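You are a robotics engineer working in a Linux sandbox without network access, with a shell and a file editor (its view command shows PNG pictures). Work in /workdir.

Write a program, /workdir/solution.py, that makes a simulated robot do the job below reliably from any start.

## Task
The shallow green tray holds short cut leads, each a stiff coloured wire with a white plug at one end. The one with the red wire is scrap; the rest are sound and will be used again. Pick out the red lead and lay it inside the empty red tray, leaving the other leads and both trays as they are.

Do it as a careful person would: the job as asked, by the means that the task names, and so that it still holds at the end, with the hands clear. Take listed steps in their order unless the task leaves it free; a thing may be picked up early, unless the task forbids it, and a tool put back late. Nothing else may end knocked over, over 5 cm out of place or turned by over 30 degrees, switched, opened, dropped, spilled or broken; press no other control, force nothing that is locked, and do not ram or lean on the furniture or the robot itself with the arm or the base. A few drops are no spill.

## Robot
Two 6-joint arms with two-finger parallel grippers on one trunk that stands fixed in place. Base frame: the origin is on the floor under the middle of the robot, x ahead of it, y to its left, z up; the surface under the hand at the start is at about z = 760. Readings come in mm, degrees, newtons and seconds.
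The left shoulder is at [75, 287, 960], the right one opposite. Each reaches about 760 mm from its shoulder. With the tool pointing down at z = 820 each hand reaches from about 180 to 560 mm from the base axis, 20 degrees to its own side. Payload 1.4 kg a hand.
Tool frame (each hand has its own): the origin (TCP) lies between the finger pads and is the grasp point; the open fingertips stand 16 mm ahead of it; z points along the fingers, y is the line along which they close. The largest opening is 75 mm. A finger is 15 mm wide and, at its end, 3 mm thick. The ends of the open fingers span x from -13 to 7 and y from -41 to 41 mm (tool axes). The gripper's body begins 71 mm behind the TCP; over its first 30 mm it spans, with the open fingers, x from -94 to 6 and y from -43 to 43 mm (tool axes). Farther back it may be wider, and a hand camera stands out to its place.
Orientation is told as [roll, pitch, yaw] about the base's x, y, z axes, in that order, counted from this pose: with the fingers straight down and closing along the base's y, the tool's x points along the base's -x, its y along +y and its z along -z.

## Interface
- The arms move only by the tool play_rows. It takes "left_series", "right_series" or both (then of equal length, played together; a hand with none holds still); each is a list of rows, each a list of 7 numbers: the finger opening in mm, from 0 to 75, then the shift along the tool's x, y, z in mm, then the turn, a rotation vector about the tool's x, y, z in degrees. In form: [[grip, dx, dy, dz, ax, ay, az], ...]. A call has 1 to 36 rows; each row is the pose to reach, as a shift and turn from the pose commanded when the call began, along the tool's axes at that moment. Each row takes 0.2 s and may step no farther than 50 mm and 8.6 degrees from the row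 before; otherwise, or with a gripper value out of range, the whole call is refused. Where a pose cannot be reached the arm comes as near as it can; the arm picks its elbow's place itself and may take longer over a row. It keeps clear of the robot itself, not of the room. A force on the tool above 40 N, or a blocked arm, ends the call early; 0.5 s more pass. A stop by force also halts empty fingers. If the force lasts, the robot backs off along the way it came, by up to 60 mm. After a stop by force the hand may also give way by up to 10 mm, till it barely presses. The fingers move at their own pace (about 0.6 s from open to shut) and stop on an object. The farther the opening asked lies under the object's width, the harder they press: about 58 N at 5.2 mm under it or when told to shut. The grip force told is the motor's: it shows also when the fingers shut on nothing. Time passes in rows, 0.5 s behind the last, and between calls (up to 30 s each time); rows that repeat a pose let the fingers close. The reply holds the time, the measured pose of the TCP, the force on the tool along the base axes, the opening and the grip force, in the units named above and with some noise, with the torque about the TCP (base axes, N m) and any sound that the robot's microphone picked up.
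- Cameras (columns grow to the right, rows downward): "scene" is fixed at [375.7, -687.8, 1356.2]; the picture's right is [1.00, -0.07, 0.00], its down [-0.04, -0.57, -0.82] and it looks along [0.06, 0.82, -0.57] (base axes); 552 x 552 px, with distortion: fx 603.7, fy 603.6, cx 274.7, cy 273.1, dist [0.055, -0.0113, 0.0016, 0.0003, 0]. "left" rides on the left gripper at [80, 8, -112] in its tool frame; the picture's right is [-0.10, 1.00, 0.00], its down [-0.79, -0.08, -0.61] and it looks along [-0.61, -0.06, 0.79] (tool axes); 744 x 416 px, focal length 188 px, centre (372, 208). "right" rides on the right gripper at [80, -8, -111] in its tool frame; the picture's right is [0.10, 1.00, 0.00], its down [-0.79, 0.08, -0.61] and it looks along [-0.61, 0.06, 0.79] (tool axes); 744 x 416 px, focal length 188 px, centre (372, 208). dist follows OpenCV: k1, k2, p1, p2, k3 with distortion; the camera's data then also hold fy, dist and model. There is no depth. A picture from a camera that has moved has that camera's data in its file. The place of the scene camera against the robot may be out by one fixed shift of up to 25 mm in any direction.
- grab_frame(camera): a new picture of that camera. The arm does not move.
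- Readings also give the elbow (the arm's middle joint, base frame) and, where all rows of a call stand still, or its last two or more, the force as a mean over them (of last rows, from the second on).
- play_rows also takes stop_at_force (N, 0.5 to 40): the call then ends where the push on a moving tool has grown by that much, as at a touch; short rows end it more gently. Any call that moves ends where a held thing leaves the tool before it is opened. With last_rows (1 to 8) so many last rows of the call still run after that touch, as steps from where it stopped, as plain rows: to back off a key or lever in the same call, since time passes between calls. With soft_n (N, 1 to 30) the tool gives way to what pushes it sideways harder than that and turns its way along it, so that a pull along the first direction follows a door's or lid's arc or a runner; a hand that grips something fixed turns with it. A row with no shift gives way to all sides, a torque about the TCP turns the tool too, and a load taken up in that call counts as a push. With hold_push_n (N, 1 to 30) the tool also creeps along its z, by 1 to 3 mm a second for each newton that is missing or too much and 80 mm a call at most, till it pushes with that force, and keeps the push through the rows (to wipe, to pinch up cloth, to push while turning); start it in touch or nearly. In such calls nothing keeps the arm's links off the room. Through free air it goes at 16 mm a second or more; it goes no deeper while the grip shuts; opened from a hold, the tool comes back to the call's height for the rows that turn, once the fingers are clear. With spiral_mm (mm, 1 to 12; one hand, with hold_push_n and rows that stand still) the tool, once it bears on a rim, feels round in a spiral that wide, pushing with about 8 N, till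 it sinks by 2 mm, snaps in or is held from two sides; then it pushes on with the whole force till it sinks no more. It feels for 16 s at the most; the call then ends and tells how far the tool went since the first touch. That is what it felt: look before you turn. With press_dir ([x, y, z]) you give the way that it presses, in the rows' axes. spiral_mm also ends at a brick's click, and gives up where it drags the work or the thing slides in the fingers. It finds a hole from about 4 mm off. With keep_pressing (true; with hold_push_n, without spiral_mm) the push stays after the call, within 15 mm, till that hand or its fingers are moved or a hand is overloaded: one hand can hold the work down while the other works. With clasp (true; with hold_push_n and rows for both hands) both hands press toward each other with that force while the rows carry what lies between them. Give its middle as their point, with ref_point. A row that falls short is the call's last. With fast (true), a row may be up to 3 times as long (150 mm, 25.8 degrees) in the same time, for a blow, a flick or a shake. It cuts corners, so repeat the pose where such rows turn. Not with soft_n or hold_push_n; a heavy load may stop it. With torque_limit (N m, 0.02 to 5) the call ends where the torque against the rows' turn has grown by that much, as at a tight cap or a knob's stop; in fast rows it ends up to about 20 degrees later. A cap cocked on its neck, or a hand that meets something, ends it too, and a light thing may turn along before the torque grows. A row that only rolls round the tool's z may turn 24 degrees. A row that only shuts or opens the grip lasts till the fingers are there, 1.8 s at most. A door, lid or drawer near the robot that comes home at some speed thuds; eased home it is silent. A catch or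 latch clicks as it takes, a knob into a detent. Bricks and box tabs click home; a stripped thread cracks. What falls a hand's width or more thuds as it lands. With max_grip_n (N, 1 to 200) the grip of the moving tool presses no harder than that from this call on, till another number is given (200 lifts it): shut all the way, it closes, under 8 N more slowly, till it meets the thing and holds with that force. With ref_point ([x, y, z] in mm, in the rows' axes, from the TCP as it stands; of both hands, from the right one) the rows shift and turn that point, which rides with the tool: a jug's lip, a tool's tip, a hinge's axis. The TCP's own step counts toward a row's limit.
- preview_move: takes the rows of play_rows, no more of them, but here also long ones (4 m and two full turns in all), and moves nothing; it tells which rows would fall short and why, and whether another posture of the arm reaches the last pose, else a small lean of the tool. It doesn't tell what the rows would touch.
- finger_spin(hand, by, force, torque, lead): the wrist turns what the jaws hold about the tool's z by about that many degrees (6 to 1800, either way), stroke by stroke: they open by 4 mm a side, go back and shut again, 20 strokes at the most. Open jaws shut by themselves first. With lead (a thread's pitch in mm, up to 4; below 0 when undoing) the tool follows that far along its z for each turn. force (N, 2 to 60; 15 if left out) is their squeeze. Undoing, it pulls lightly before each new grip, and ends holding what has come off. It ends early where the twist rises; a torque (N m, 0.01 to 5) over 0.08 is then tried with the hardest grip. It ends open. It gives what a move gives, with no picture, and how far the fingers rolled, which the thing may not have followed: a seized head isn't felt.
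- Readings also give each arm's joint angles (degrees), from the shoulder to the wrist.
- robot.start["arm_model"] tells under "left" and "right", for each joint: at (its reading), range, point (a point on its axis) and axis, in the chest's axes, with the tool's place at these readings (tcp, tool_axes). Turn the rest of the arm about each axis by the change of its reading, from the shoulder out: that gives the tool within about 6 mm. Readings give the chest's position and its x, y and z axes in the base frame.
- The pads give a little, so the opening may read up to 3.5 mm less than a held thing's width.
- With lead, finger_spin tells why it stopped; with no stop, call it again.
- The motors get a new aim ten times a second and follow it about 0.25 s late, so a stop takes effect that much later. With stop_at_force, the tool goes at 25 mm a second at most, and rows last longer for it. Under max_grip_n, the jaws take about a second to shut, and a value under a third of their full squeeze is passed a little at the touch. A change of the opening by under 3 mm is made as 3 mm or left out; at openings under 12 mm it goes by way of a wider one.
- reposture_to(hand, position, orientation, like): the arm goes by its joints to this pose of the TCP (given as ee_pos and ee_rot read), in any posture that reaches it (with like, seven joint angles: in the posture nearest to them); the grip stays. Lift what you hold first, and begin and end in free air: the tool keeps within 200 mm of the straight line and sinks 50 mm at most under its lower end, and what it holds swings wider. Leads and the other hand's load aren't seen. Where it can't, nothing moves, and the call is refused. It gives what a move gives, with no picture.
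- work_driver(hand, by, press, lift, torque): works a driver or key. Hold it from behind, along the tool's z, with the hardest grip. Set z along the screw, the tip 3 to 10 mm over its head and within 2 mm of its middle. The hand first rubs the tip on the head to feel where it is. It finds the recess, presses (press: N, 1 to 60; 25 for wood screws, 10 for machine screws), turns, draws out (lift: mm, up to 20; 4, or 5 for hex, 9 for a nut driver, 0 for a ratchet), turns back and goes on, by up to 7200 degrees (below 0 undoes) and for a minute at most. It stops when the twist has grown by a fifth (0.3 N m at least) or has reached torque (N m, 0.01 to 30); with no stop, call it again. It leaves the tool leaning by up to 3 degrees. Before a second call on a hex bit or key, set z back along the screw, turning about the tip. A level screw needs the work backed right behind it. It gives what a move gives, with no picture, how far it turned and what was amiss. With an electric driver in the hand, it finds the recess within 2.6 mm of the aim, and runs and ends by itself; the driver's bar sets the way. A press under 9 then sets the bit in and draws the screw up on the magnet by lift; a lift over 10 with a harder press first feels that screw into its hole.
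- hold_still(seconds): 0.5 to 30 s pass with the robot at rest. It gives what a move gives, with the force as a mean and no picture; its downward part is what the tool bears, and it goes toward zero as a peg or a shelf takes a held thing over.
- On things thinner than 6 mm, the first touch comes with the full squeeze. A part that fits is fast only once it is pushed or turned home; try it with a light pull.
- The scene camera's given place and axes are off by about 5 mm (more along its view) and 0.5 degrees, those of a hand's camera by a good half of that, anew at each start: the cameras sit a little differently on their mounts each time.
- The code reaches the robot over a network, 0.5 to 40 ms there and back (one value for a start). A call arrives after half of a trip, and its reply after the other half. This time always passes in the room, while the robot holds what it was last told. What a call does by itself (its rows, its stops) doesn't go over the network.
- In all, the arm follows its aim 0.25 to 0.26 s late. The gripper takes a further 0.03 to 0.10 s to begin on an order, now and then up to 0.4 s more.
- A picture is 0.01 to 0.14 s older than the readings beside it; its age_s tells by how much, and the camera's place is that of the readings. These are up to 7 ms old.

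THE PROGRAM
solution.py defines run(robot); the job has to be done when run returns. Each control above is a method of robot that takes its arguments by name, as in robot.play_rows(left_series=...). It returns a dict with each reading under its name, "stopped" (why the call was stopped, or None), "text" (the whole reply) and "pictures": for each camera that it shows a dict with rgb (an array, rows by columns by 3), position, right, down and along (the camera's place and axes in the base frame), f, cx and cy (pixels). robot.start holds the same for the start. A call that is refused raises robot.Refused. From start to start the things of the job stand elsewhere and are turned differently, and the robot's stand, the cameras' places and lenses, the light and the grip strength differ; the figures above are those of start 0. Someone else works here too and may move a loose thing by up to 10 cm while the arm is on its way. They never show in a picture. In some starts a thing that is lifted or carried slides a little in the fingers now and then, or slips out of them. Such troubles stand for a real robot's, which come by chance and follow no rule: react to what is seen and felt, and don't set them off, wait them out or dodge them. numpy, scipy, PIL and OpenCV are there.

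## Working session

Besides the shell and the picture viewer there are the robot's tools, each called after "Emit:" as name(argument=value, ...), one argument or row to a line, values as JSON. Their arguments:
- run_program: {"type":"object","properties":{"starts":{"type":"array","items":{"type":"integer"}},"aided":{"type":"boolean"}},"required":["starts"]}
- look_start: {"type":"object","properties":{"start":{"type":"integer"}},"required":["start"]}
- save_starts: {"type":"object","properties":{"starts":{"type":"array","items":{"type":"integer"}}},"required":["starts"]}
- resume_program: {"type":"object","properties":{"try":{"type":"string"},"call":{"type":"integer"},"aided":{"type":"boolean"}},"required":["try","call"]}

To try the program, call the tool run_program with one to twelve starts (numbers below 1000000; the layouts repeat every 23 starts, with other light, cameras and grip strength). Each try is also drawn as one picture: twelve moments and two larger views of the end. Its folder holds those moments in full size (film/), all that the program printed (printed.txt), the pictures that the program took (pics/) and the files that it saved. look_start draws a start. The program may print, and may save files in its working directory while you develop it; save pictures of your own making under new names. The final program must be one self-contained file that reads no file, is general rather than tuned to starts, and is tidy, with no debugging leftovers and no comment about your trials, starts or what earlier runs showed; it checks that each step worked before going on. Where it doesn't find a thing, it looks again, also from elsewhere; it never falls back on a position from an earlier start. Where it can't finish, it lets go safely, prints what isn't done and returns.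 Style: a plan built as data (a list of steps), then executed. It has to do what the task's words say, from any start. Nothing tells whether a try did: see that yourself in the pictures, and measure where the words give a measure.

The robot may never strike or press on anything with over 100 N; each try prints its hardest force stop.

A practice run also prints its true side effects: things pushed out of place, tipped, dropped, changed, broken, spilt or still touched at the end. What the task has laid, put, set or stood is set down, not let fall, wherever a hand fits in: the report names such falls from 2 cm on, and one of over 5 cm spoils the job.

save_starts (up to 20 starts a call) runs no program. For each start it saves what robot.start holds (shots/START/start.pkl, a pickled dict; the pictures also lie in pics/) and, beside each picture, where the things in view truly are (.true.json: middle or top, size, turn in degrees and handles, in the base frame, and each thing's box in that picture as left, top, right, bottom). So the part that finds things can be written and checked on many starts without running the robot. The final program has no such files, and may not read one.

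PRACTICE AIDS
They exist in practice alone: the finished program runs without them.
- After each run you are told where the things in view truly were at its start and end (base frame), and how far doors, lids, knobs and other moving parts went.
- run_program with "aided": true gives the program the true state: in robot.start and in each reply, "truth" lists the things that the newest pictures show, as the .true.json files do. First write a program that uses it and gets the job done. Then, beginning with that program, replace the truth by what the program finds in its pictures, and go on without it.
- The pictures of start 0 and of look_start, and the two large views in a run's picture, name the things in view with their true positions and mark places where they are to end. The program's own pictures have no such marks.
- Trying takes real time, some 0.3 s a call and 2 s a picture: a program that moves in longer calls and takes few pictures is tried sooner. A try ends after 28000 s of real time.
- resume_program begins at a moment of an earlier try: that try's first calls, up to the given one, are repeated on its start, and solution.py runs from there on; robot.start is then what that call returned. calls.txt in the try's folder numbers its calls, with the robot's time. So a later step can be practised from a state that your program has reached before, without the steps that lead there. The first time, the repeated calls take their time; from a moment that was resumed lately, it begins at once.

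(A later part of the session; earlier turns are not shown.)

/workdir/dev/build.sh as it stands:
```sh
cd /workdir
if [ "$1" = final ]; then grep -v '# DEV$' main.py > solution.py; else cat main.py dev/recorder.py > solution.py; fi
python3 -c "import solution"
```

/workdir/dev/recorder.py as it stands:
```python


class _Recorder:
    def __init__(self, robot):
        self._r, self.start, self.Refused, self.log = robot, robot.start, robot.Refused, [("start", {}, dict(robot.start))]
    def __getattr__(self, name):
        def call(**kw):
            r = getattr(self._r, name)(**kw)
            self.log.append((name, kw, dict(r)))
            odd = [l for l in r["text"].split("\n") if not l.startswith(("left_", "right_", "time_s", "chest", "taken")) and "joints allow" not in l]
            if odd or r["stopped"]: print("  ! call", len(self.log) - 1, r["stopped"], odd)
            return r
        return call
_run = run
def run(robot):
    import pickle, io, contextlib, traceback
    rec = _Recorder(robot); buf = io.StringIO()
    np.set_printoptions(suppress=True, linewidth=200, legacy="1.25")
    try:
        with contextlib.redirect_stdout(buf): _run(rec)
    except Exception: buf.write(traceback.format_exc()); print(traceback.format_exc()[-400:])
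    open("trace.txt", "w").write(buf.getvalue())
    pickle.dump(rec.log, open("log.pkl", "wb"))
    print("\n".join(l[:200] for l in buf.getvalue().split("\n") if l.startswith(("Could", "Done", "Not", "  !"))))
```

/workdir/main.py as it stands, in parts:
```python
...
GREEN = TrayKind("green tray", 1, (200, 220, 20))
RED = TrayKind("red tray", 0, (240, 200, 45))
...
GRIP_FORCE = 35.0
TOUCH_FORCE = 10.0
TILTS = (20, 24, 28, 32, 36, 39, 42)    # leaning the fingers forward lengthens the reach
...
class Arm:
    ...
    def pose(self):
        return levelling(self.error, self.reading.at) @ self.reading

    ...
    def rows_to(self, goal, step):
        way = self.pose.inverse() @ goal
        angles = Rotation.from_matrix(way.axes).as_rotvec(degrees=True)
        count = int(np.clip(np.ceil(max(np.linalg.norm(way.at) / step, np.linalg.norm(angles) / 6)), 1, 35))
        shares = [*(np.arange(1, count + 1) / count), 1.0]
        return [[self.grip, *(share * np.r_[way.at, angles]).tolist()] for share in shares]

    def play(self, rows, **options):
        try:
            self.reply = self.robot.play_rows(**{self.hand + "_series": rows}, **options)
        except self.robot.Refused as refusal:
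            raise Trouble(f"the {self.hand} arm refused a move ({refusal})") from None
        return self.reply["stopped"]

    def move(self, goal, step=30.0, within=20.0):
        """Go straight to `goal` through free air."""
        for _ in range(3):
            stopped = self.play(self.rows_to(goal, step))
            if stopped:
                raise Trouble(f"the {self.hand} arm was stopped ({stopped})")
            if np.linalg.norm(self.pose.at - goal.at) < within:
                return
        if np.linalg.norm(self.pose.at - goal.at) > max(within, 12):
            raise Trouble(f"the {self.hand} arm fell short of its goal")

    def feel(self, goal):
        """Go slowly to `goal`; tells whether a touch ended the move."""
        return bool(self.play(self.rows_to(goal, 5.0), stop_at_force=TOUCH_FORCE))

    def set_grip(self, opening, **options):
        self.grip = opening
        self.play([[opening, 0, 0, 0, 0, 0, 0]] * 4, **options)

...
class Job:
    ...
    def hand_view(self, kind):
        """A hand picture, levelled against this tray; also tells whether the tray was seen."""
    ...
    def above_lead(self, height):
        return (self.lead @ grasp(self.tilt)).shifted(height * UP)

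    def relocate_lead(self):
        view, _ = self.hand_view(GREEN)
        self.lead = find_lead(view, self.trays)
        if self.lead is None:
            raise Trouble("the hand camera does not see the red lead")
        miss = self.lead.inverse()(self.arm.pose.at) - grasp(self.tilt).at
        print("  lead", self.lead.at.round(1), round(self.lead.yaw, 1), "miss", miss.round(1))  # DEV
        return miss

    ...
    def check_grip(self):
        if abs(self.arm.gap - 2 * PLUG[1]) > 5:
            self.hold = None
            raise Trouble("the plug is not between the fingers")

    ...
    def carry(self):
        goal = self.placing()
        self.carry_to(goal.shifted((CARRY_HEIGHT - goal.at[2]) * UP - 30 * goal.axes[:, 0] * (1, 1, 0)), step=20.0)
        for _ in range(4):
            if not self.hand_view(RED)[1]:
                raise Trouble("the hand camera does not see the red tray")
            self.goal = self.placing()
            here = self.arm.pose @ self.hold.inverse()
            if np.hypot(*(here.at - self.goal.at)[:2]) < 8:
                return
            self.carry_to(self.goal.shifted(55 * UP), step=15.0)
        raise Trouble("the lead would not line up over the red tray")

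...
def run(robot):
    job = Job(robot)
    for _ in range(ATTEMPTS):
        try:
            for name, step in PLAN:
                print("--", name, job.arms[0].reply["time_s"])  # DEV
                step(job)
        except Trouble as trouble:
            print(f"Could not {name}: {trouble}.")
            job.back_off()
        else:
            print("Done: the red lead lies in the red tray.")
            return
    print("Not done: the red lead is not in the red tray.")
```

View /workdir/runs/005_start0/film.png

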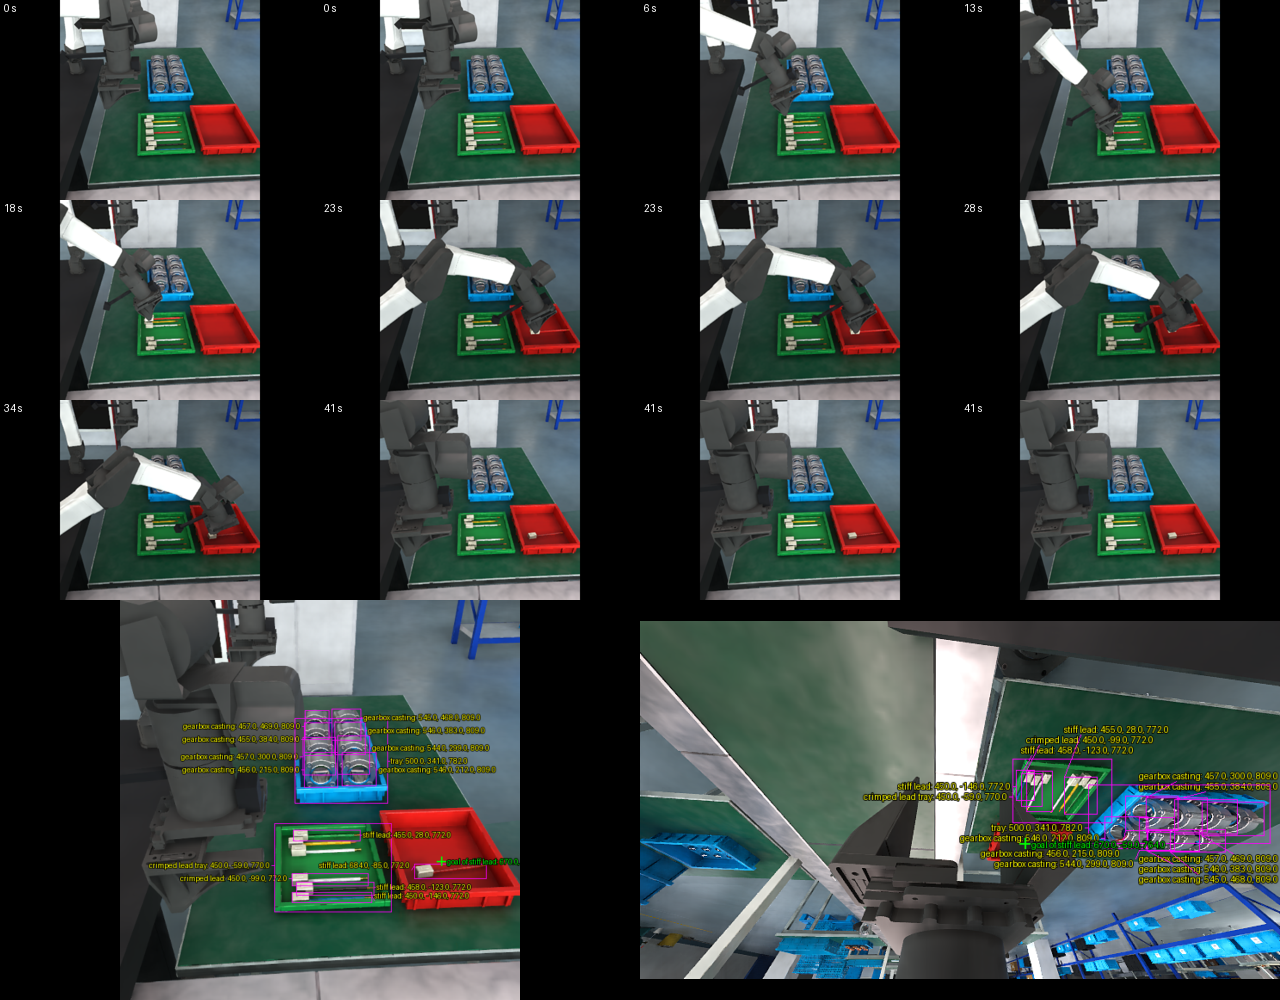

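```bash
cd /workdir && cat > dev/sheet.py <<'E'
import sys,glob,cv2,numpy as np,os
run=sys.argv[1]; 
fs=sorted(f for f in glob.glob(run+'/pics/*.png') if 'scene' not in f and '/000_' not in f)
if len(sys.argv)>2: fs=[f for f in fs if any(os.path.basename(f).startswith('%03d'%int(a)) for a in sys.argv[2:])]
ims=[]
for f in fs:
    im=cv2.imread(f)[40:340,172:572].copy(); cv2.putText(im,os.path.basename(f)[:3],(5,20),0,0.7,(0,255,255),2); ims.append(im)
n=4 if len(ims)>6 else 3
while len(ims)%n: ims.append(np.zeros_like(ims[0]))
cv2.imwrite('dev/sheet.png',np.vstack([np.hstack(ims[i:i+n]) for i in range(0,len(ims),n)]))
E
cat > dev/calls.py <<'E'
import sys,pickle,numpy as np
np.set_printoptions(suppress=True,precision=1,linewidth=200,legacy='1.25')
L=pickle.load(open(sys.argv[1]+'/log.pkl','rb'))
a,b=(int(sys.argv[2]),int(sys.argv[3])) if len(sys.argv)>2 else (1,999)
for i,(n,kw,r) in enumerate(L):
    if not a<=i<=b: continue
    if n=='grab_frame': print(i,'frame',kw['camera']); continue
    h='left' if 'left_series' in kw else 'right'
    if n!='play_rows': print(i,n,r['text'][:300]); continue
    s=kw[h+'_series']
    print(i,h[0],'t',r['time_s'],len(s),np.array(s[-1]),'->',np.array(r[h+'_ee_pos']),np.array(r[h+'_ee_rot']),'F',np.array(r[h+'_ft_force']),'g',r[h+'_finger_gap'],'STOP' if r['stopped'] else '',{k:v for k,v in kw.items() if 'series' not in k} or '')
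E
python3 dev/sheet.py runs/005_start0; python3 dev/calls.py runs/005_start0; head -c 1500 runs/005_start0/calls.txt
```

```text
1 frame scene
2 l t 3.8 8 [ 74.9 -10.3 257.5  -2.6  -0.6  -0.2  -0.2] -> [ 269.2  341.5 1021.1] [ 0.6 -0.3  0.2] F [-1.6 -0.1 -0.3] g 74.9  
3 r t 5.7 7 [ 75.  -96.7  98.5 113.5   0.9 -28.2   2.6] -> [380.2 -73.2 910.4] [  0.9 -28.   -2.8] F [-0.5  0.9  2.3] g 74.9  
4 frame right
5 r t 8.3 6 [33.  18.   9.7 65.3  0.8 -4.4 -2.5] -> [397.2 -63.4 844.3] [ -1.1 -32.7  -0.6] F [0.5 0.4 1.7] g 33.1  
6 frame right
7 r t 10.4 4 [33.  21.2  2.7 26.5  0.2  0.3 -0.6] -> [394.2 -61.3 811. ] [ -1.9 -32.4   0.4] F [3.2 2.4 1. ] g 33.1  
8 frame right
9 r t 13.2 7 [33.  15.1  0.6 21.7 -0.2  0.1  0.1] -> [393.1 -61.9 783.1] [ -2.  -32.4   0.4] F [-0.9 -1.3  0.8] g 33.1  {'stop_at_force': 10.0}
10 frame right
11 r t 15.6 4 [0. 0. 0. 0. 0. 0. 0.] -> [392.9 -61.9 783.1] [ -2.1 -32.3   0.5] F [-2.7 -3.   1.8] g 17.3  {'max_grip_n': 35.0}
12 r t 17.3 6 [  0.  -36.2   0.7 -57.6  -0.3   0.2   0.2] -> [389.4 -63.2 839.2] [ -2.9 -31.2   1.1] F [-0.1 -0.6 -2.8] g 17.3  
13 r t 18.2 2 [ 0.  -9.2  2.2 -8.4 -0.8 -0.9  0.7] -> [392.7 -60.  852.8] [ -1.7 -32.3   0.4] F [-0.4 -0.5 -1.9] g 17.3  
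14 frame right
15 r t 21.2 12 [   0.  -165.5  -65.2  106.    -0.3    0.2   -0.4] -> [ 589.3 -124.6  864.3] [ -0.5 -33.2   0. ] F [-6.6 -2.9 -1. ] g 17.3  
16 frame right
17 r t 23.2 4 [  0.  -11.   -0.3  39.7   0.4   1.2  -0.6] -> [ 620.6 -124.6  837.2] [ -1.4 -32.1   0.8] F [-7.5 -2.2 -1.1] g 17.3  
18 frame right
19 r t 25.4 5 [  0.   -3.3  24.3  -2.  -21.3   1.4   4. ] -> [ 618.8 -100.8  827.7] [ 21.3 -28.3  -2.8] F [-5.3 -1.1 -1.4] g 17.3  
20 frame right
21 r t 27.5 10 [  0.   17.4 -13.6  38.4  -0.8  -1.5   0.3] -> [621.8 -99.7 822.3] [ 22.  -29.5  -3.2] F [ 4.   0.6 -1.1] g 17.3 STOP {'stop_at_force': 10.0}
22 r t 28.4 9 [  0.   18.1 -12.7  31.8  -0.3  -0.3   0.4] -> [621.2 -99.6 818.5] [ 22.  -29.5  -3.2] F [4.6 1.  0.2] g 17.3 STOP {'stop_at_force': 10.0}
23 r t 30.5 8 [  0.   15.7 -11.6  29.   -0.3  -0.3   0.4] -> [627.1 -99.1 795.5] [ 22.6 -30.6  -3.9] F [-0.2  0.6  1.6] g 17.3  {'stop_at_force': 10.0}
24 frame right
25 r t 32.6 4 [33.  0.  0.  0.  0.  0.  0.] -> [627.7 -99.1 795.1] [ 23.1 -30.8  -4. ] F [0.8 0.3 1.8] g 33.1  
26 r t 33.9 4 [ 33.  -21.4  14.5 -32.7   0.    0.    0. ] -> [623.1 -98.9 815.9] [ 22.4 -28.8  -3.8] F [-4.6 -1.6 -2. ] g 33.1  
27 r t 35.0 3 [ 33.  -14.1   6.5 -14.7  -0.6  -1.9  -0.6] -> [627.9 -98.6 841.1] [ 23.3 -31.1  -4.2] F [ 2.   0.4 -1.5] g 33.1  
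28 frame right
29 r t 37.4 7 [  75.    63.4   54.8 -141.    21.9   12.    -1.6] -> [497.5 -96.9 935.6] [ -0.7 -19.6   0.2] F [ 0.1 -0.7 -3. ] g 74.9  
30 frame right
31 r t 40.5 10 [  75.   184.7 -242.7 -158.6    0.4   19.7   -0.1] -> [ 270.6 -338.  1029.2] [-0.9 -1.1  0.1] F [2.8 0.4 2.8] g 74.9  
32 frame scene
1 0.0 s grab_frame
2 3.8 s play_rows
3 5.7 s play_rows
4 5.7 s grab_frame
5 8.3 s play_rows
6 8.4 s grab_frame
7 10.4 s play_rows
8 10.4 s grab_frame
9 13.2 s play_rows
10 13.2 s grab_frame
11 15.6 s play_rows
12 17.3 s play_rows
13 18.2 s play_rows
14 18.2 s grab_frame
15 21.2 s play_rows
16 21.3 s grab_frame
17 23.2 s play_rows
18 23.2 s grab_frame
19 25.4 s play_rows
20 25.4 s grab_frame
21 27.5 s play_rows
22 28.4 s play_rows
23 30.5 s play_rows
24 30.5 s grab_frame
25 32.6 s play_rows
26 33.9 s play_rows
27 35.0 s play_rows
28 35.0 s grab_frame
29 37.4 s play_rows
30 37.4 s grab_frame
31 40.5 s play_rows
32 40.5 s grab_frame
```

View /workdir/dev/sheet.png

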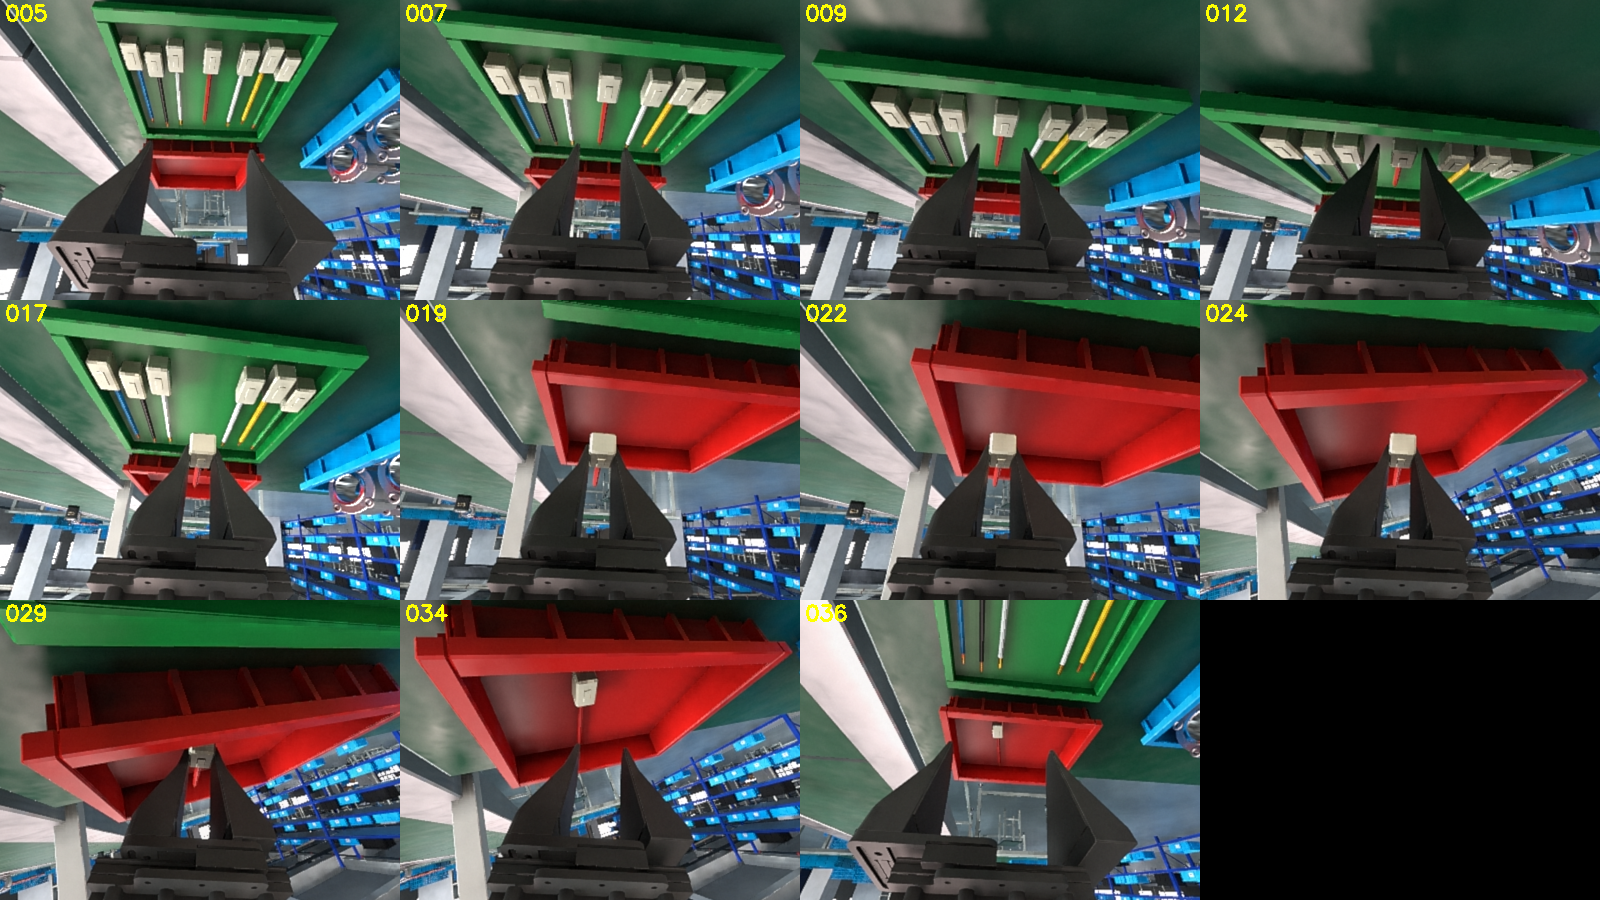

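```bash
cd /workdir && python3 - <<'E'
s=open('main.py').read()
a=s.index('    def feel(self, goal):'); b=s.index('    def set_grip(')
s=s[:a]+'''    def lower(self, goal):
        """Go slowly down to `goal`, or till something is in the way; returns the height that is left."""
        stalls = 0
        for _ in range(6):
            before = self.pose.at[2]
            self.play(self.rows_to(goal, 5.0), stop_at_force=TOUCH_FORCE)
            left = self.pose.at[2] - goal.at[2]
            print("  lower", (self.pose.at - goal.at).round(1), self.reply[self.hand + "_ft_force"])  # DEV
            stalls += before - self.pose.at[2] < 1
            if left < 1.5 or stalls == 2:
                break
        return left

'''+s[b:]
s=s.replace("TOUCH_FORCE = 10.0","TOUCH_FORCE = 25.0")
a=s.index('        for _ in range(3):\n            touched = arm.feel(self.above_lead(0))'); b=s.index('        view, _ = self.hand_view(GREEN)\n        lead, score')
s=s[:a]+"        arm.lower(self.above_lead(0))\n"+s[b:]
a=s.index('        for _ in range(3):\n            touched = arm.feel(self.goal @'); b=s.index('        self.hand_view(RED)\n\n    def let_go')
s=s[:a]+"        arm.lower(self.goal @ self.hold)\n        self.check_grip()\n"+s[b:]
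s=s.replace('job.arms[0].reply["time_s"]','max(a.reply["time_s"] for a in job.arms)')
open('main.py','w').write(s)
r=open('dev/recorder.py').read()
r=r.replace('print("  ! call", len(self.log) - 1, r["stopped"], odd)','print("  ! call", len(self.log) - 1, " | ".join(odd) or r["stopped"])').replace('l[:200]','l[:150]')
open('dev/recorder.py','w').write(r)
E
sh dev/build.sh
```

```text
(no output)
```

Emit:
run_program(
  starts=[1,2,3,5,6,8,10,14],
)

```text
start 1: the program ran to its end; ended at 124 s after 102 calls; force stops 0; side effects: none; picture: runs/006_start1/film.png
truly, at the start (base frame, mm): stiff lead middle [364.0, 50.0, 772.0], turned 0.0 degrees; red reject tray top [673.0, 66.0, 764.0], turned 48.0 degrees; stiff lead middle [369.0, 137.0, 772.0], turned 0.0 degrees; stiff lead middle [359.0, 114.0, 772.0], turned 0.0 degrees; crimped lead middle [364.0, 90.0, 772.0], turned 0.0 degrees; crimped lead tray middle [364.0, 50.0, 770.0], turned 0.0 degrees; crimped lead middle [364.0, 10.0, 772.0], turned 0.0 degrees; stiff lead middle [364.0, -37.0, 772.0], turned 0.0 degrees; stiff lead middle [372.0, -14.0, 772.0], turned 0.0 degrees; gearbox casting middle [370.0, 324.0, 809.0], turned 87.0 degrees; gearbox casting middle [460.0, 321.0, 809.0], turned 84.0 degrees; gearbox casting middle [371.0, 409.0, 809.0], turned 93.0 degrees; gearbox casting middle [458.0, 408.0, 809.0], turned 85.0 degrees; tray middle [414.0, 450.0, 782.0], turned 90.0 degrees; gearbox casting middle [369.0, 493.0, 809.0], turned 86.0 degrees; red reject tray middle [673.0, 66.0, 782.0], turned 48.0 degrees
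truly, at the end (base frame, mm): stiff lead middle [364.0, 50.0, 772.0], turned 0.0 degrees; red reject tray top [673.0, 66.0, 764.0], turned 48.0 degrees; gearbox casting middle [370.0, 324.0, 809.0], turned 87.0 degrees; gearbox casting middle [371.0, 409.0, 809.0], turned 93.0 degrees; gearbox casting middle [369.0, 493.0, 809.0], turned 86.0 degrees; gearbox casting middle [460.0, 321.0, 809.0], turned 84.0 degrees; gearbox casting middle [458.0, 408.0, 809.0], turned 85.0 degrees; tray middle [414.0, 450.0, 782.0], turned 90.0 degrees; stiff lead middle [369.0, 137.0, 772.0], turned 0.0 degrees; gearbox casting middle [460.0, 492.0, 809.0], turned 90.0 degrees; gearbox casting middle [371.0, 578.0, 809.0], turned 85.0 degrees; stiff lead middle [359.0, 114.0, 772.0], turned 0.0 degrees; crimped lead middle [364.0, 90.0, 772.0], turned 0.0 degrees; gearbox casting middle [459.0, 577.0, 809.0], turned 95.0 degrees; stiff lead middle [364.0, -37.0, 772.0], turned 0.0 degrees; crimped lead tray middle [364.0, 50.0, 770.0], turned 0.0 degrees
 as far as the arm can: row 1 (row 1: the arm would meet the robot's body; short by 8.0 mm and 0.0 degre
  ! call 54 left hand out of reach, approached as far as the arm can: row 1 (row 1: the arm would meet the robot's body; short by 8.0 mm and 0.0 degre
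  ! call 56 left hand out of reach, approached as far as the arm can: row 1 (row 1: the arm would meet the robot's body; short by 8.0 mm and 0.0 degre
  ! call 58 left hand out of reach, approached as far as the arm can: row 1 (row 1: the arm would meet the robot's body; short by 4.0 mm and 0.0 degre
  ! call 59 left hand out of reach, approached as far as the arm can: row 1 (row 1: the arm would meet the robot's body; short by 5.0 mm and 0.0 degre
Could not take the plug: the plug is not between the fingers.
  ! call 72 left hand out of reach, approached as far as the arm can: row 4 (row 4: the arm would meet the robot's body; short by 12.0 mm and 0.0 degr
  ! call 74 left hand out of reach, approached as far as the arm can: row 1 (row 1: the arm would meet the robot's body; short by 14.0 mm and 0.0 degr
  ! call 76 left hand out of reach, approached as far as the arm can: row 1 (row 1: the arm would meet the robot's body; short by 14.0 mm and 0.0 degr
  ! call 78 left hand out of reach, approached as far as the arm can: row 1 (row 1: the arm would meet the robot's body; short by 14.0 mm and 0.0 degr
  ! call 80 left hand out of reach, approached as far as the arm can: row 1 (row 1: the arm would meet the robot's body; short by 13.0 mm and 0.0 degr
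  ! call 82 left hand out of reach, approached as far as the arm can: row 1 (row 1: the arm would meet the robot's body; short by 15.0 mm and 0.0 degr
  ! call 84 left hand out of reach, approached as far as the arm can: row 1 (row 1: the arm would meet the robot's body; short by 15.0 mm and 0.0 degr
Could not line the fingers up with the plug: the fingers would not line up with the plug.
  ! call 96 left hand out of reach, approached as far as the arm can: row 1 (row 1: the arm would meet the robot's body; short by 6.0 mm and 0.0 degre
  ! call 97 left hand out of reach, approached as far as the arm can: row 1 (row 1: the arm would meet the robot's body; short by 10.0 mm and 0.0 degr
  ! call 98 left hand out of reach, approached as far as the arm can: row 1 (row 1: the arm would meet the robot's body; short by 10.0 mm and 0.0 degr
Could not line the fingers up with the plug: the left arm fell short of its goal.
Not done: the red lead is not in the red tray.

start 2: the program ran to its end; ended at 108 s after 78 calls; force stops 0; side effects: none; picture: runs/006_start2/film.png
truly, at the start (base frame, mm): stiff lead middle [368.0, 0.0, 772.0], turned 0.0 degrees; red reject tray top [642.0, -21.0, 764.0], turned -5.0 degrees; stiff lead middle [368.0, -87.0, 772.0], turned 0.0 degrees; stiff lead middle [376.0, -64.0, 772.0], turned 0.0 degrees; crimped lead middle [368.0, -40.0, 772.0], turned 0.0 degrees; stiff lead middle [363.0, 64.0, 772.0], turned 0.0 degrees; stiff lead middle [373.0, 87.0, 772.0], turned 0.0 degrees; crimped lead middle [368.0, 40.0, 772.0], turned 0.0 degrees; crimped lead tray middle [368.0, 0.0, 770.0], turned 0.0 degrees; gearbox casting middle [374.0, 274.0, 809.0], turned 87.0 degrees; gearbox casting middle [464.0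, 271.0, 809.0], turned 84.0 degrees; gearbox casting middle [375.0, 359.0, 809.0], turned 93.0 degrees; gearbox casting middle [462.0, 358.0, 809.0], turned 85.0 degrees; tray middle [418.0, 400.0, 782.0], turned 90.0 degrees; gearbox casting middle [373.0, 443.0, 809.0], turned 86.0 degrees; red reject tray middle [642.0, -21.0, 782.0], turned -5.0 degrees
truly, at the end (base frame, mm): stiff lead middle [368.0, 0.0, 772.0], turned 0.0 degrees; red reject tray top [642.0, -21.0, 764.0], turned -5.0 degrees; gearbox casting middle [375.0, 359.0, 809.0], turned 93.0 degrees; gearbox casting middle [374.0, 274.0, 809.0], turned 87.0 degrees; gearbox casting middle [373.0, 443.0, 809.0], turned 86.0 degrees; gearbox casting middle [462.0, 358.0, 809.0], turned 85.0 degrees; tray middle [418.0, 400.0, 782.0], turned 90.0 degrees; gearbox casting middle [464.0, 271.0, 809.0], turned 84.0 degrees; gearbox casting middle [375.0, 528.0, 809.0], turned 85.0 degrees; gearbox casting middle [464.0, 442.0, 809.0], turned 90.0 degrees; gearbox casting middle [463.0, 527.0, 809.0], turned 95.0 degrees; stiff lead middle [373.0, 87.0, 772.0], turned 0.0 degrees; stiff lead middle [368.0, -87.0, 772.0], turned 0.0 degrees; stiff lead middle [363.0, 64.0, 772.0], turned 0.0 degrees; stiff lead middle [376.0, -64.0, 772.0], turned 0.0 degrees; crimped lead middle [368.0, 40.0, 772.0], turned 0.0 degrees
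 (row 1: the arm would meet the robot's body; short by 11.0 mm and 0.0 deg
  ! call 22 right hand out of reach, approached as far as the arm can: row 1 (row 1: the arm would meet the robot's body; short by 10.0 mm and 0.0 deg
Could not line the fingers up with the plug: the right arm fell short of its goal.
  ! call 33 right hand out of reach, approached as far as the arm can: row 2 (row 2: the arm would meet the robot's body; short by 9.0 mm and 0.0 degr
  ! call 34 right hand out of reach, approached as far as the arm can: row 1 (row 1: the arm would meet the robot's body; short by 10.0 mm and 0.0 deg
  ! call 35 right hand out of reach, approached as far as the arm can: row 1 (row 1: the arm would meet the robot's body; short by 11.0 mm and 0.0 deg
Could not line the fingers up with the plug: the right arm fell short of its goal.
  ! call 46 right hand out of reach, approached as far as the arm can: row 2 (row 2: the arm would meet the robot's body; short by 8.0 mm and 0.0 degr
  ! call 47 right hand out of reach, approached as far as the arm can: row 1 (row 1: the arm would meet the robot's body; short by 11.0 mm and 0.0 deg
  ! call 48 right hand out of reach, approached as far as the arm can: row 1 (row 1: the arm would meet the robot's body; short by 12.0 mm and 0.0 deg
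Could not line the fingers up with the plug: the right arm fell short of its goal.
  ! call 59 right hand out of reach, approached as far as the arm can: row 2 (row 2: the arm would meet the robot's body; short by 11.0 mm and 1.0 deg
  ! call 60 right hand out of reach, approached as far as the arm can: row 1 (row 1: the arm would meet the robot's body; short by 12.0 mm and 1.0 deg
  ! call 61 right hand out of reach, approached as far as the arm can: row 1 (row 1: the arm would meet the robot's body; short by 10.0 mm and 1.0 deg
Could not line the fingers up with the plug: the right arm fell short of its goal.
  ! call 72 right hand out of reach, approached as far as the arm can: row 2 (row 2: the arm would meet the robot's body; short by 10.0 mm and 0.0 deg
  ! call 73 right hand out of reach, approached as far as the arm can: row 1 (row 1: the arm would meet the robot's body; short by 11.0 mm and 0.0 deg
  ! call 74 right hand out of reach, approached as far as the arm can: row 1 (row 1: the arm would meet the robot's body; short by 11.0 mm and 0.0 deg
Could not line the fingers up with the plug: the right arm fell short of its goal.
Not done: the red lead is not in the red tray.

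start 3: the program ran to its end; ended at 25 s after 30 calls; force stops 0; side effects: none; picture: runs/006_start3/film.png
truly, at the start (base frame, mm): stiff lead middle [450.0, -161.0, 772.0], turned 0.0 degrees; red reject tray top [677.0, -186.0, 764.0], turned -89.0 degrees; gearbox casting middle [456.0, 113.0, 809.0], turned 87.0 degrees; stiff lead middle [455.0, -74.0, 772.0], turned 0.0 degrees; stiff lead middle [450.0, -248.0, 772.0], turned 0.0 degrees; crimped lead middle [450.0, -201.0, 772.0], turned 0.0 degrees; stiff lead middle [458.0, -225.0, 772.0], turned 0.0 degrees; stiff lead middle [445.0, -97.0, 772.0], turned 0.0 degrees; gearbox casting middle [457.0, 198.0, 809.0], turned 93.0 degrees; crimped lead middle [450.0, -121.0, 772.0], turned 0.0 degrees; crimped lead tray middle [450.0, -161.0, 770.0], turned 0.0 degrees; gearbox casting middle [546.0, 110.0, 809.0], turned 84.0 degrees; gearbox casting middle [455.0, 282.0, 809.0], turned 86.0 degrees; gearbox casting middle [544.0, 197.0, 809.0], turned 85.0 degrees; tray middle [500.0, 239.0, 782.0], turned 90.0 degrees; gearbox casting middle [546.0, 281.0, 809.0], turned 90.0 degrees
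truly, at the end (base frame, mm): stiff lead middle [450.0, -161.0, 772.0], turned 0.0 degrees; red reject tray top [677.0, -186.0, 764.0], turned -89.0 degrees; gearbox casting middle [456.0, 113.0, 809.0], turned 87.0 degrees; stiff lead middle [455.0, -74.0, 772.0], turned 0.0 degrees; stiff lead middle [445.0, -97.0, 772.0], turned 0.0 degrees; gearbox casting middle [457.0, 198.0, 809.0], turned 93.0 degrees; crimped lead middle [450.0, -121.0, 772.0], turned 0.0 degrees; stiff lead middle [450.0, -248.0, 772.0], turned 0.0 degrees; stiff lead middle [458.0, -225.0, 772.0], turned 0.0 degrees; gearbox casting middle [546.0, 110.0, 809.0], turned 84.0 degrees; crimped lead middle [450.0, -201.0, 772.0], turned 0.0 degrees; gearbox casting middle [455.0, 282.0, 809.0], turned 86.0 degrees; crimped lead tray middle [450.0, -161.0, 770.0], turned 0.0 degrees; gearbox casting middle [544.0, 197.0, 809.0], turned 85.0 degrees; tray middle [500.0, 239.0, 782.0], turned 90.0 degrees; gearbox casting middle [546.0, 281.0, 809.0], turned 90.0 degrees
Could not choose an arm and move the other aside: the left arm refused a move (75.1 is not a number from 0 to 75).
Could not choose an arm and move the other aside: the left arm refused a move (75.1 is not a number from 0 to 75).
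Could not choose an arm and move the other aside: the left arm refused a move (75.1 is not a number from 0 to 75).
Could not choose an arm and move the other aside: the left arm refused a move (75.1 is not a number from 0 to 75).
Could not choose an arm and move the other aside: the left arm refused a move (75.1 is not a number from 0 to 75).
Could not choose an arm and move the other aside: the left arm refused a move (75.1 is not a number from 0 to 75).
Not done: the red lead is not in the red tray.

start 5: the program ran to its end; ended at 22 s after 18 calls; force stops 0; side effects: none; picture: runs/006_start5/film.png
truly, at the start (base frame, mm): stiff lead middle [319.0, 0.0, 772.0], turned 0.0 degrees; red reject tray top [590.0, -32.0, 764.0], turned -95.0 degrees; stiff lead middle [324.0, 87.0, 772.0], turned 0.0 degrees; gearbox casting middle [325.0, 274.0, 809.0], turned 87.0 degrees; stiff lead middle [314.0, 64.0, 772.0], turned 0.0 degrees; crimped lead middle [319.0, 40.0, 772.0], turned 0.0 degrees; stiff lead middle [319.0, -87.0, 772.0], turned 0.0 degrees; gearbox casting middle [415.0, 271.0, 809.0], turned 84.0 degrees; stiff lead middle [327.0, -64.0, 772.0], turned 0.0 degrees; crimped lead middle [319.0, -40.0, 772.0], turned 0.0 degrees; crimped lead tray middle [319.0, 0.0, 770.0], turned 0.0 degrees; gearbox casting middle [326.0, 359.0, 809.0], turned 93.0 degrees; gearbox casting middle [413.0, 358.0, 809.0], turned 85.0 degrees; tray middle [369.0, 400.0, 782.0], turned 90.0 degrees; gearbox casting middle [324.0, 443.0, 809.0], turned 86.0 degrees; gearbox casting middle [415.0, 442.0, 809.0], turned 90.0 degrees
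truly, at the end (base frame, mm): stiff lead middle [319.0, 0.0, 772.0], turned 0.0 degrees; red reject tray top [590.0, -32.0, 764.0], turned -95.0 degrees; gearbox casting middle [415.0, 271.0, 809.0], turned 84.0 degrees; gearbox casting middle [325.0, 274.0, 809.0], turned 87.0 degrees; stiff lead middle [324.0, 87.0, 772.0], turned 0.0 degrees; stiff lead middle [314.0, 64.0, 772.0], turned 0.0 degrees; crimped lead middle [319.0, 40.0, 772.0], turned 0.0 degrees; crimped lead tray middle [319.0, 0.0, 770.0], turned 0.0 degrees; gearbox casting middle [413.0, 358.0, 809.0], turned 85.0 degrees; gearbox casting middle [326.0, 359.0, 809.0], turned 93.0 degrees; crimped lead middle [319.0, -40.0, 772.0], turned 0.0 degrees; gearbox casting middle [324.0, 443.0, 809.0], turned 86.0 degrees; tray middle [369.0, 400.0, 782.0], turned 90.0 degrees; stiff lead middle [327.0, -64.0, 772.0], turned 0.0 degrees; stiff lead middle [319.0, -87.0, 772.0], turned 0.0 degrees; gearbox casting middle [415.0, 442.0, 809.0], turned 90.0 degrees
    self.rise(TABLE + 150)
    ~~~~~~~~~^^^^^^^^^^^^^
  File "solution.py", line 427, in rise
    self.move(self.pose.shifted((z - self.pose.at[2]) * UP), step=15.0)
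    ~~~~~~~~~^^^^^^^^^^^^^^^^^^^^^^^^^^^^^^^^^^^^^^^^^^^^^^^^^^^^^^^^^^
  File "solution.py", line 405, in move
    raise Trouble(f"the {self.hand} arm fell short of its goal")
<run_path>.Trouble: the right arm fell short of its goal

  ! call 11 right hand out of reach, approached as far as the arm can: row 14 (row 14: the arm can't take that pose from this posture; short by 9.0 mm
  ! call 12 right hand out of reach, approached as far as the arm can: row 1 (row 1: the arm can't take that pose from this posture; short by 13.0 mm 
  ! call 13 right hand out of reach, approached as far as the arm can: row 1 (row 1: the arm can't take that pose from this posture; short by 15.0 mm 
Could not line the fingers up with the plug: the right arm fell short of its goal.
  ! call 16 right hand out of reach, approached as far as the arm can: row 2 (row 2: the arm can't take that pose from this posture; short by 14.0 mm 
  ! call 17 right hand out of reach, approached as far as the arm can: row 2 (row 2: the arm can't take that pose from this posture; short by 13.0 mm 
  ! call 18 right hand out of reach, approached as far as the arm can: row 1 (row 1: the arm can't take that pose from this posture; short by 8.0 mm a

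start 6: the program ran to its end; ended at 87 s after 76 calls; force stops 0; side effects: none; picture: runs/006_start6/film.png
truly, at the start (base frame, mm): stiff lead middle [450.0, 47.0, 772.0], turned 0.0 degrees; red reject tray top [721.0, 11.0, 764.0], turned 90.0 degrees; stiff lead middle [445.0, 111.0, 772.0], turned 0.0 degrees; stiff lead middle [455.0, 134.0, 772.0], turned 0.0 degrees; crimped lead middle [450.0, 87.0, 772.0], turned 0.0 degrees; crimped lead middle [450.0, 7.0, 772.0], turned 0.0 degrees; crimped lead tray middle [450.0, 47.0, 770.0], turned 0.0 degrees; stiff lead middle [458.0, -17.0, 772.0], turned 0.0 degrees; stiff lead middle [450.0, -40.0, 772.0], turned 0.0 degrees; gearbox casting middle [456.0, 321.0, 809.0], turned 87.0 degrees; gearbox casting middle [546.0, 318.0, 809.0], turned 84.0 degrees; gearbox casting middle [457.0, 406.0, 809.0], turned 93.0 degrees; gearbox casting middle [544.0, 405.0, 809.0], turned 85.0 degrees; tray middle [500.0, 447.0, 782.0], turned 90.0 degrees; gearbox casting middle [455.0, 490.0, 809.0], turned 86.0 degrees
truly, at the end (base frame, mm): stiff lead middle [735.0, 32.0, 772.0], turned -21.0 degrees; red reject tray top [721.0, 11.0, 764.0], turned 90.0 degrees; gearbox casting middle [456.0, 321.0, 809.0], turned 87.0 degrees; gearbox casting middle [457.0, 406.0, 809.0], turned 93.0 degrees; gearbox casting middle [455.0, 490.0, 809.0], turned 86.0 degrees; gearbox casting middle [546.0, 318.0, 809.0], turned 84.0 degrees; tray middle [500.0, 447.0, 782.0], turned 90.0 degrees; stiff lead middle [455.0, 134.0, 772.0], turned 0.0 degrees; gearbox casting middle [544.0, 405.0, 809.0], turned 85.0 degrees; stiff lead middle [445.0, 111.0, 772.0], turned 0.0 degrees; gearbox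 casting middle [457.0, 575.0, 809.0], turned 85.0 degrees; gearbox casting middle [546.0, 489.0, 809.0], turned 90.0 degrees; crimped lead middle [450.0, 87.0, 772.0], turned 0.0 degrees; stiff lead middle [450.0, -40.0, 772.0], turned 0.0 degrees; gearbox casting middle [545.0, 574.0, 809.0], turned 95.0 degrees; crimped lead tray middle [450.0, 47.0, 770.0], turned 0.0 degrees
  ! call 26 left hand out of reach, approached as far as the arm can: row 4 (row 4: the arm can't take that pose from this posture; short by 12.0 mm a
  ! call 27 left hand out of reach, approached as far as the arm can: row 1 (row 1: the arm can't take that pose from this posture; short by 16.0 mm a
  ! call 28 left hand out of reach, approached as far as the arm can: row 1 (row 1: the arm can't take that pose from this posture; short by 14.0 mm a
Could not check that it lies in the red tray: the left arm fell short of its goal.
Could not find the red lead and the red tray: the red lead or the red tray is not to be seen.
Could not find the red lead and the red tray: the red lead or the red tray is not to be seen.
Could not find the red lead and the red tray: the red lead or the red tray is not to be seen.
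Could not find the red lead and the red tray: the red lead or the red tray is not to be seen.
Could not find the red lead and the red tray: the red lead or the red tray is not to be seen.
Not done: the red lead is not in the red tray.

start 8: the program ran to its end; ended at 40 s after 30 calls; force stops 0; side effects: none; picture: runs/006_start8/film.png
truly, at the start (base frame, mm): stiff lead middle [500.0, 139.0, 772.0], turned 0.0 degrees; red reject tray top [765.0, 151.0, 764.0], turned 100.0 degrees; stiff lead middle [495.0, 203.0, 772.0], turned 0.0 degrees; stiff lead middle [500.0, 52.0, 772.0], turned 0.0 degrees; crimped lead middle [500.0, 179.0, 772.0], turned 0.0 degrees; stiff lead middle [505.0, 226.0, 772.0], turned 0.0 degrees; stiff lead middle [508.0, 75.0, 772.0], turned 0.0 degrees; crimped lead middle [500.0, 99.0, 772.0], turned 0.0 degrees; crimped lead tray middle [500.0, 139.0, 770.0], turned 0.0 degrees; gearbox casting middle [506.0, 413.0, 809.0], turned 87.0 degrees; gearbox casting middle [507.0, 498.0, 809.0], turned 93.0 degrees; gearbox casting middle [596.0, 410.0, 809.0], turned 84.0 degrees
truly, at the end (base frame, mm): stiff lead middle [777.0, 193.0, 772.0], turned 0.0 degrees; red reject tray top [765.0, 151.0, 764.0], turned 100.0 degrees; gearbox casting middle [506.0, 413.0, 809.0], turned 87.0 degrees; stiff lead middle [505.0, 226.0, 772.0], turned 0.0 degrees; stiff lead middle [495.0, 203.0, 772.0], turned 0.0 degrees; crimped lead middle [500.0, 179.0, 772.0], turned 0.0 degrees; gearbox casting middle [507.0, 498.0, 809.0], turned 93.0 degrees; crimped lead middle [500.0, 99.0, 772.0], turned 0.0 degrees; crimped lead tray middle [500.0, 139.0, 770.0], turned 0.0 degrees; gearbox casting middle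 [596.0, 410.0, 809.0], turned 84.0 degrees; gearbox casting middle [505.0, 582.0, 809.0], turned 86.0 degrees; stiff lead middle [508.0, 75.0, 772.0], turned 0.0 degrees; stiff lead middle [500.0, 52.0, 772.0], turned 0.0 degrees; gearbox casting middle [594.0, 497.0, 809.0], turned 85.0 degrees; tray middle [550.0, 539.0, 782.0], turned 90.0 degrees
Done: the red lead lies in the red tray.

start 10: the program ran to its end; ended at 67 s after 49 calls; force stops 0; side effects: none; picture: runs/006_start10/film.png
truly, at the start (base frame, mm): stiff lead middle [457.0, 50.0, 772.0], turned 0.0 degrees; red reject tray top [743.0, 72.0, 764.0], turned 106.0 degrees; gearbox casting middle [463.0, 324.0, 809.0], turned 87.0 degrees; stiff lead middle [462.0, 137.0, 772.0], turned 0.0 degrees; stiff lead middle [452.0, 114.0, 772.0], turned 0.0 degrees; crimped lead middle [457.0, 90.0, 772.0], turned 0.0 degrees; stiff lead middle [457.0, -37.0, 772.0], turned 0.0 degrees; stiff lead middle [465.0, -14.0, 772.0], turned 0.0 degrees; gearbox casting middle [464.0, 409.0, 809.0], turned 93.0 degrees; crimped lead middle [457.0, 10.0, 772.0], turned 0.0 degrees; gearbox casting middle [553.0, 321.0, 809.0], turned 84.0 degrees; crimped lead tray middle [457.0, 50.0, 770.0], turned 0.0 degrees; gearbox casting middle [551.0, 408.0, 809.0], turned 85.0 degrees; gearbox casting middle [462.0, 493.0, 809.0], turned 86.0 degrees; tray middle [507.0, 450.0, 782.0], turned 90.0 degrees; gearbox casting middle [553.0, 492.0, 809.0], turned 90.0 degrees
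truly, at the end (base frame, mm): stiff lead middle [744.0, 106.0, 771.0], turned 1.0 degrees; red reject tray top [743.0, 72.0, 764.0], turned 106.0 degrees; gearbox casting middle [463.0, 324.0, 809.0], turned 87.0 degrees; gearbox casting middle [464.0, 409.0, 809.0], turned 93.0 degrees; gearbox casting middle [462.0, 493.0, 809.0], turned 86.0 degrees; stiff lead middle [462.0, 137.0, 772.0], turned 0.0 degrees; gearbox casting middle [553.0, 321.0, 809.0], turned 84.0 degrees; tray middle [507.0, 450.0, 782.0], turned 90.0 degrees; stiff lead middle [452.0, 114.0, 772.0], turned 0.0 degrees; gearbox casting middle [551.0, 408.0, 809.0], turned 85.0 degrees; crimped lead middle [457.0, 90.0, 772.0], turned 0.0 degrees; gearbox casting middle [464.0, 578.0, 809.0], turned 85.0 degrees; gearbox casting middle [553.0, 492.0, 809.0], turned 90.0 degrees; stiff lead middle [457.0, -36.0, 772.0], turned 3.0 degrees; crimped lead tray middle [457.0, 50.0, 770.0], turned 0.0 degrees; stiff lead middle [466.0, -17.0, 772.0], turned 4.0 degrees
Could not carry it over the red tray: the red tray is out of reach.
  ! call 46 left hand out of reach, approached as far as the arm can: row 6 (row 6: the arm can't take that pose from this posture; short by 25.0 mm a
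Done: the red lead lies in the red tray.

start 14: the program ran to its end; ended at 132 s after 82 calls; force stops 0; side effects: casting tipped; casting was pushed out of place; casting was pushed out of place; picture: runs/006_start14/film.png
truly, at the start (base frame, mm): stiff lead middle [480.0, 0.0, 772.0], turned 0.0 degrees; red reject tray top [700.0, 0.0, 764.0], turned 90.0 degrees; stiff lead middle [475.0, 64.0, 772.0], turned 0.0 degrees; stiff lead middle [485.0, 87.0, 772.0], turned 0.0 degrees; crimped lead middle [480.0, 40.0, 772.0], turned 0.0 degrees; crimped lead middle [480.0, -40.0, 772.0], turned 0.0 degrees; crimped lead tray middle [480.0, 0.0, 770.0], turned 0.0 degrees; gearbox casting middle [486.0, 274.0, 809.0], turned 87.0 degrees; stiff lead middle [488.0, -64.0, 772.0], turned 0.0 degrees; stiff lead middle [480.0, -87.0, 772.0], turned 0.0 degrees; gearbox casting middle [487.0, 359.0, 809.0], turned 93.0 degrees; gearbox casting middle [576.0, 271.0, 809.0], turned 84.0 degrees; gearbox casting middle [574.0, 358.0, 809.0], turned 85.0 degrees; tray middle [530.0, 400.0, 782.0], turned 90.0 degrees; gearbox casting middle [485.0, 443.0, 809.0], turned 86.0 degrees; red reject tray middle [700.0, 0.0, 782.0], turned 90.0 degrees
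truly, at the end (base frame, mm): stiff lead middle [686.0, -1.0, 772.0], turned 12.0 degrees; red reject tray top [700.0, 0.0, 764.0], turned 90.0 degrees; gearbox casting middle [491.0, 359.0, 809.0], turned 94.0 degrees; gearbox casting middle [494.0, 281.0, 809.0], turned 96.0 degrees; gearbox casting middle [488.0, 443.0, 809.0], turned 87.0 degrees; gearbox casting middle [488.0, 528.0, 809.0], turned 86.0 degrees; tray middle [534.0, 401.0, 782.0], turned 91.0 degrees; stiff lead middle [480.0, -87.0, 772.0], turned 0.0 degrees; stiff lead middle [485.0, 87.0, 772.0], turned 0.0 degrees; gearbox casting middle [587.0, 428.0, 809.0], turned 105.0 degrees; gearbox casting middle [575.0, 478.0, 809.0], turned 104.0 degrees; stiff lead middle [475.0, 64.0, 772.0], turned 0.0 degrees; stiff lead middle [488.0, -64.0, 772.0], turned 0.0 degrees; crimped lead middle [480.0, -40.0, 772.0], turned 0.0 degrees; gearbox casting middle [576.0, 531.0, 809.0], turned 98.0 degrees; crimped lead middle [480.0, 40.0, 772.0], turned 0.0 degrees
Could not carry it over the red tray: the red tray is out of reach.
  ! call 22 right hand out of reach, approached as far as the arm can: row 12 (row 12: joint 4 at its end (1 is at the shoulder); short by 22.0 mm and
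Could not line the fingers up with the plug: the hand camera does not see the red lead.
Could not line the fingers up with the plug: the hand camera does not see the red lead.
Could not line the fingers up with the plug: the hand camera does not see the red lead.
Could not line the fingers up with the plug: the hand camera does not see the red lead.
Could not line the fingers up with the plug: the hand camera does not see the red lead.
Not done: the red lead is not in the red tray.
```

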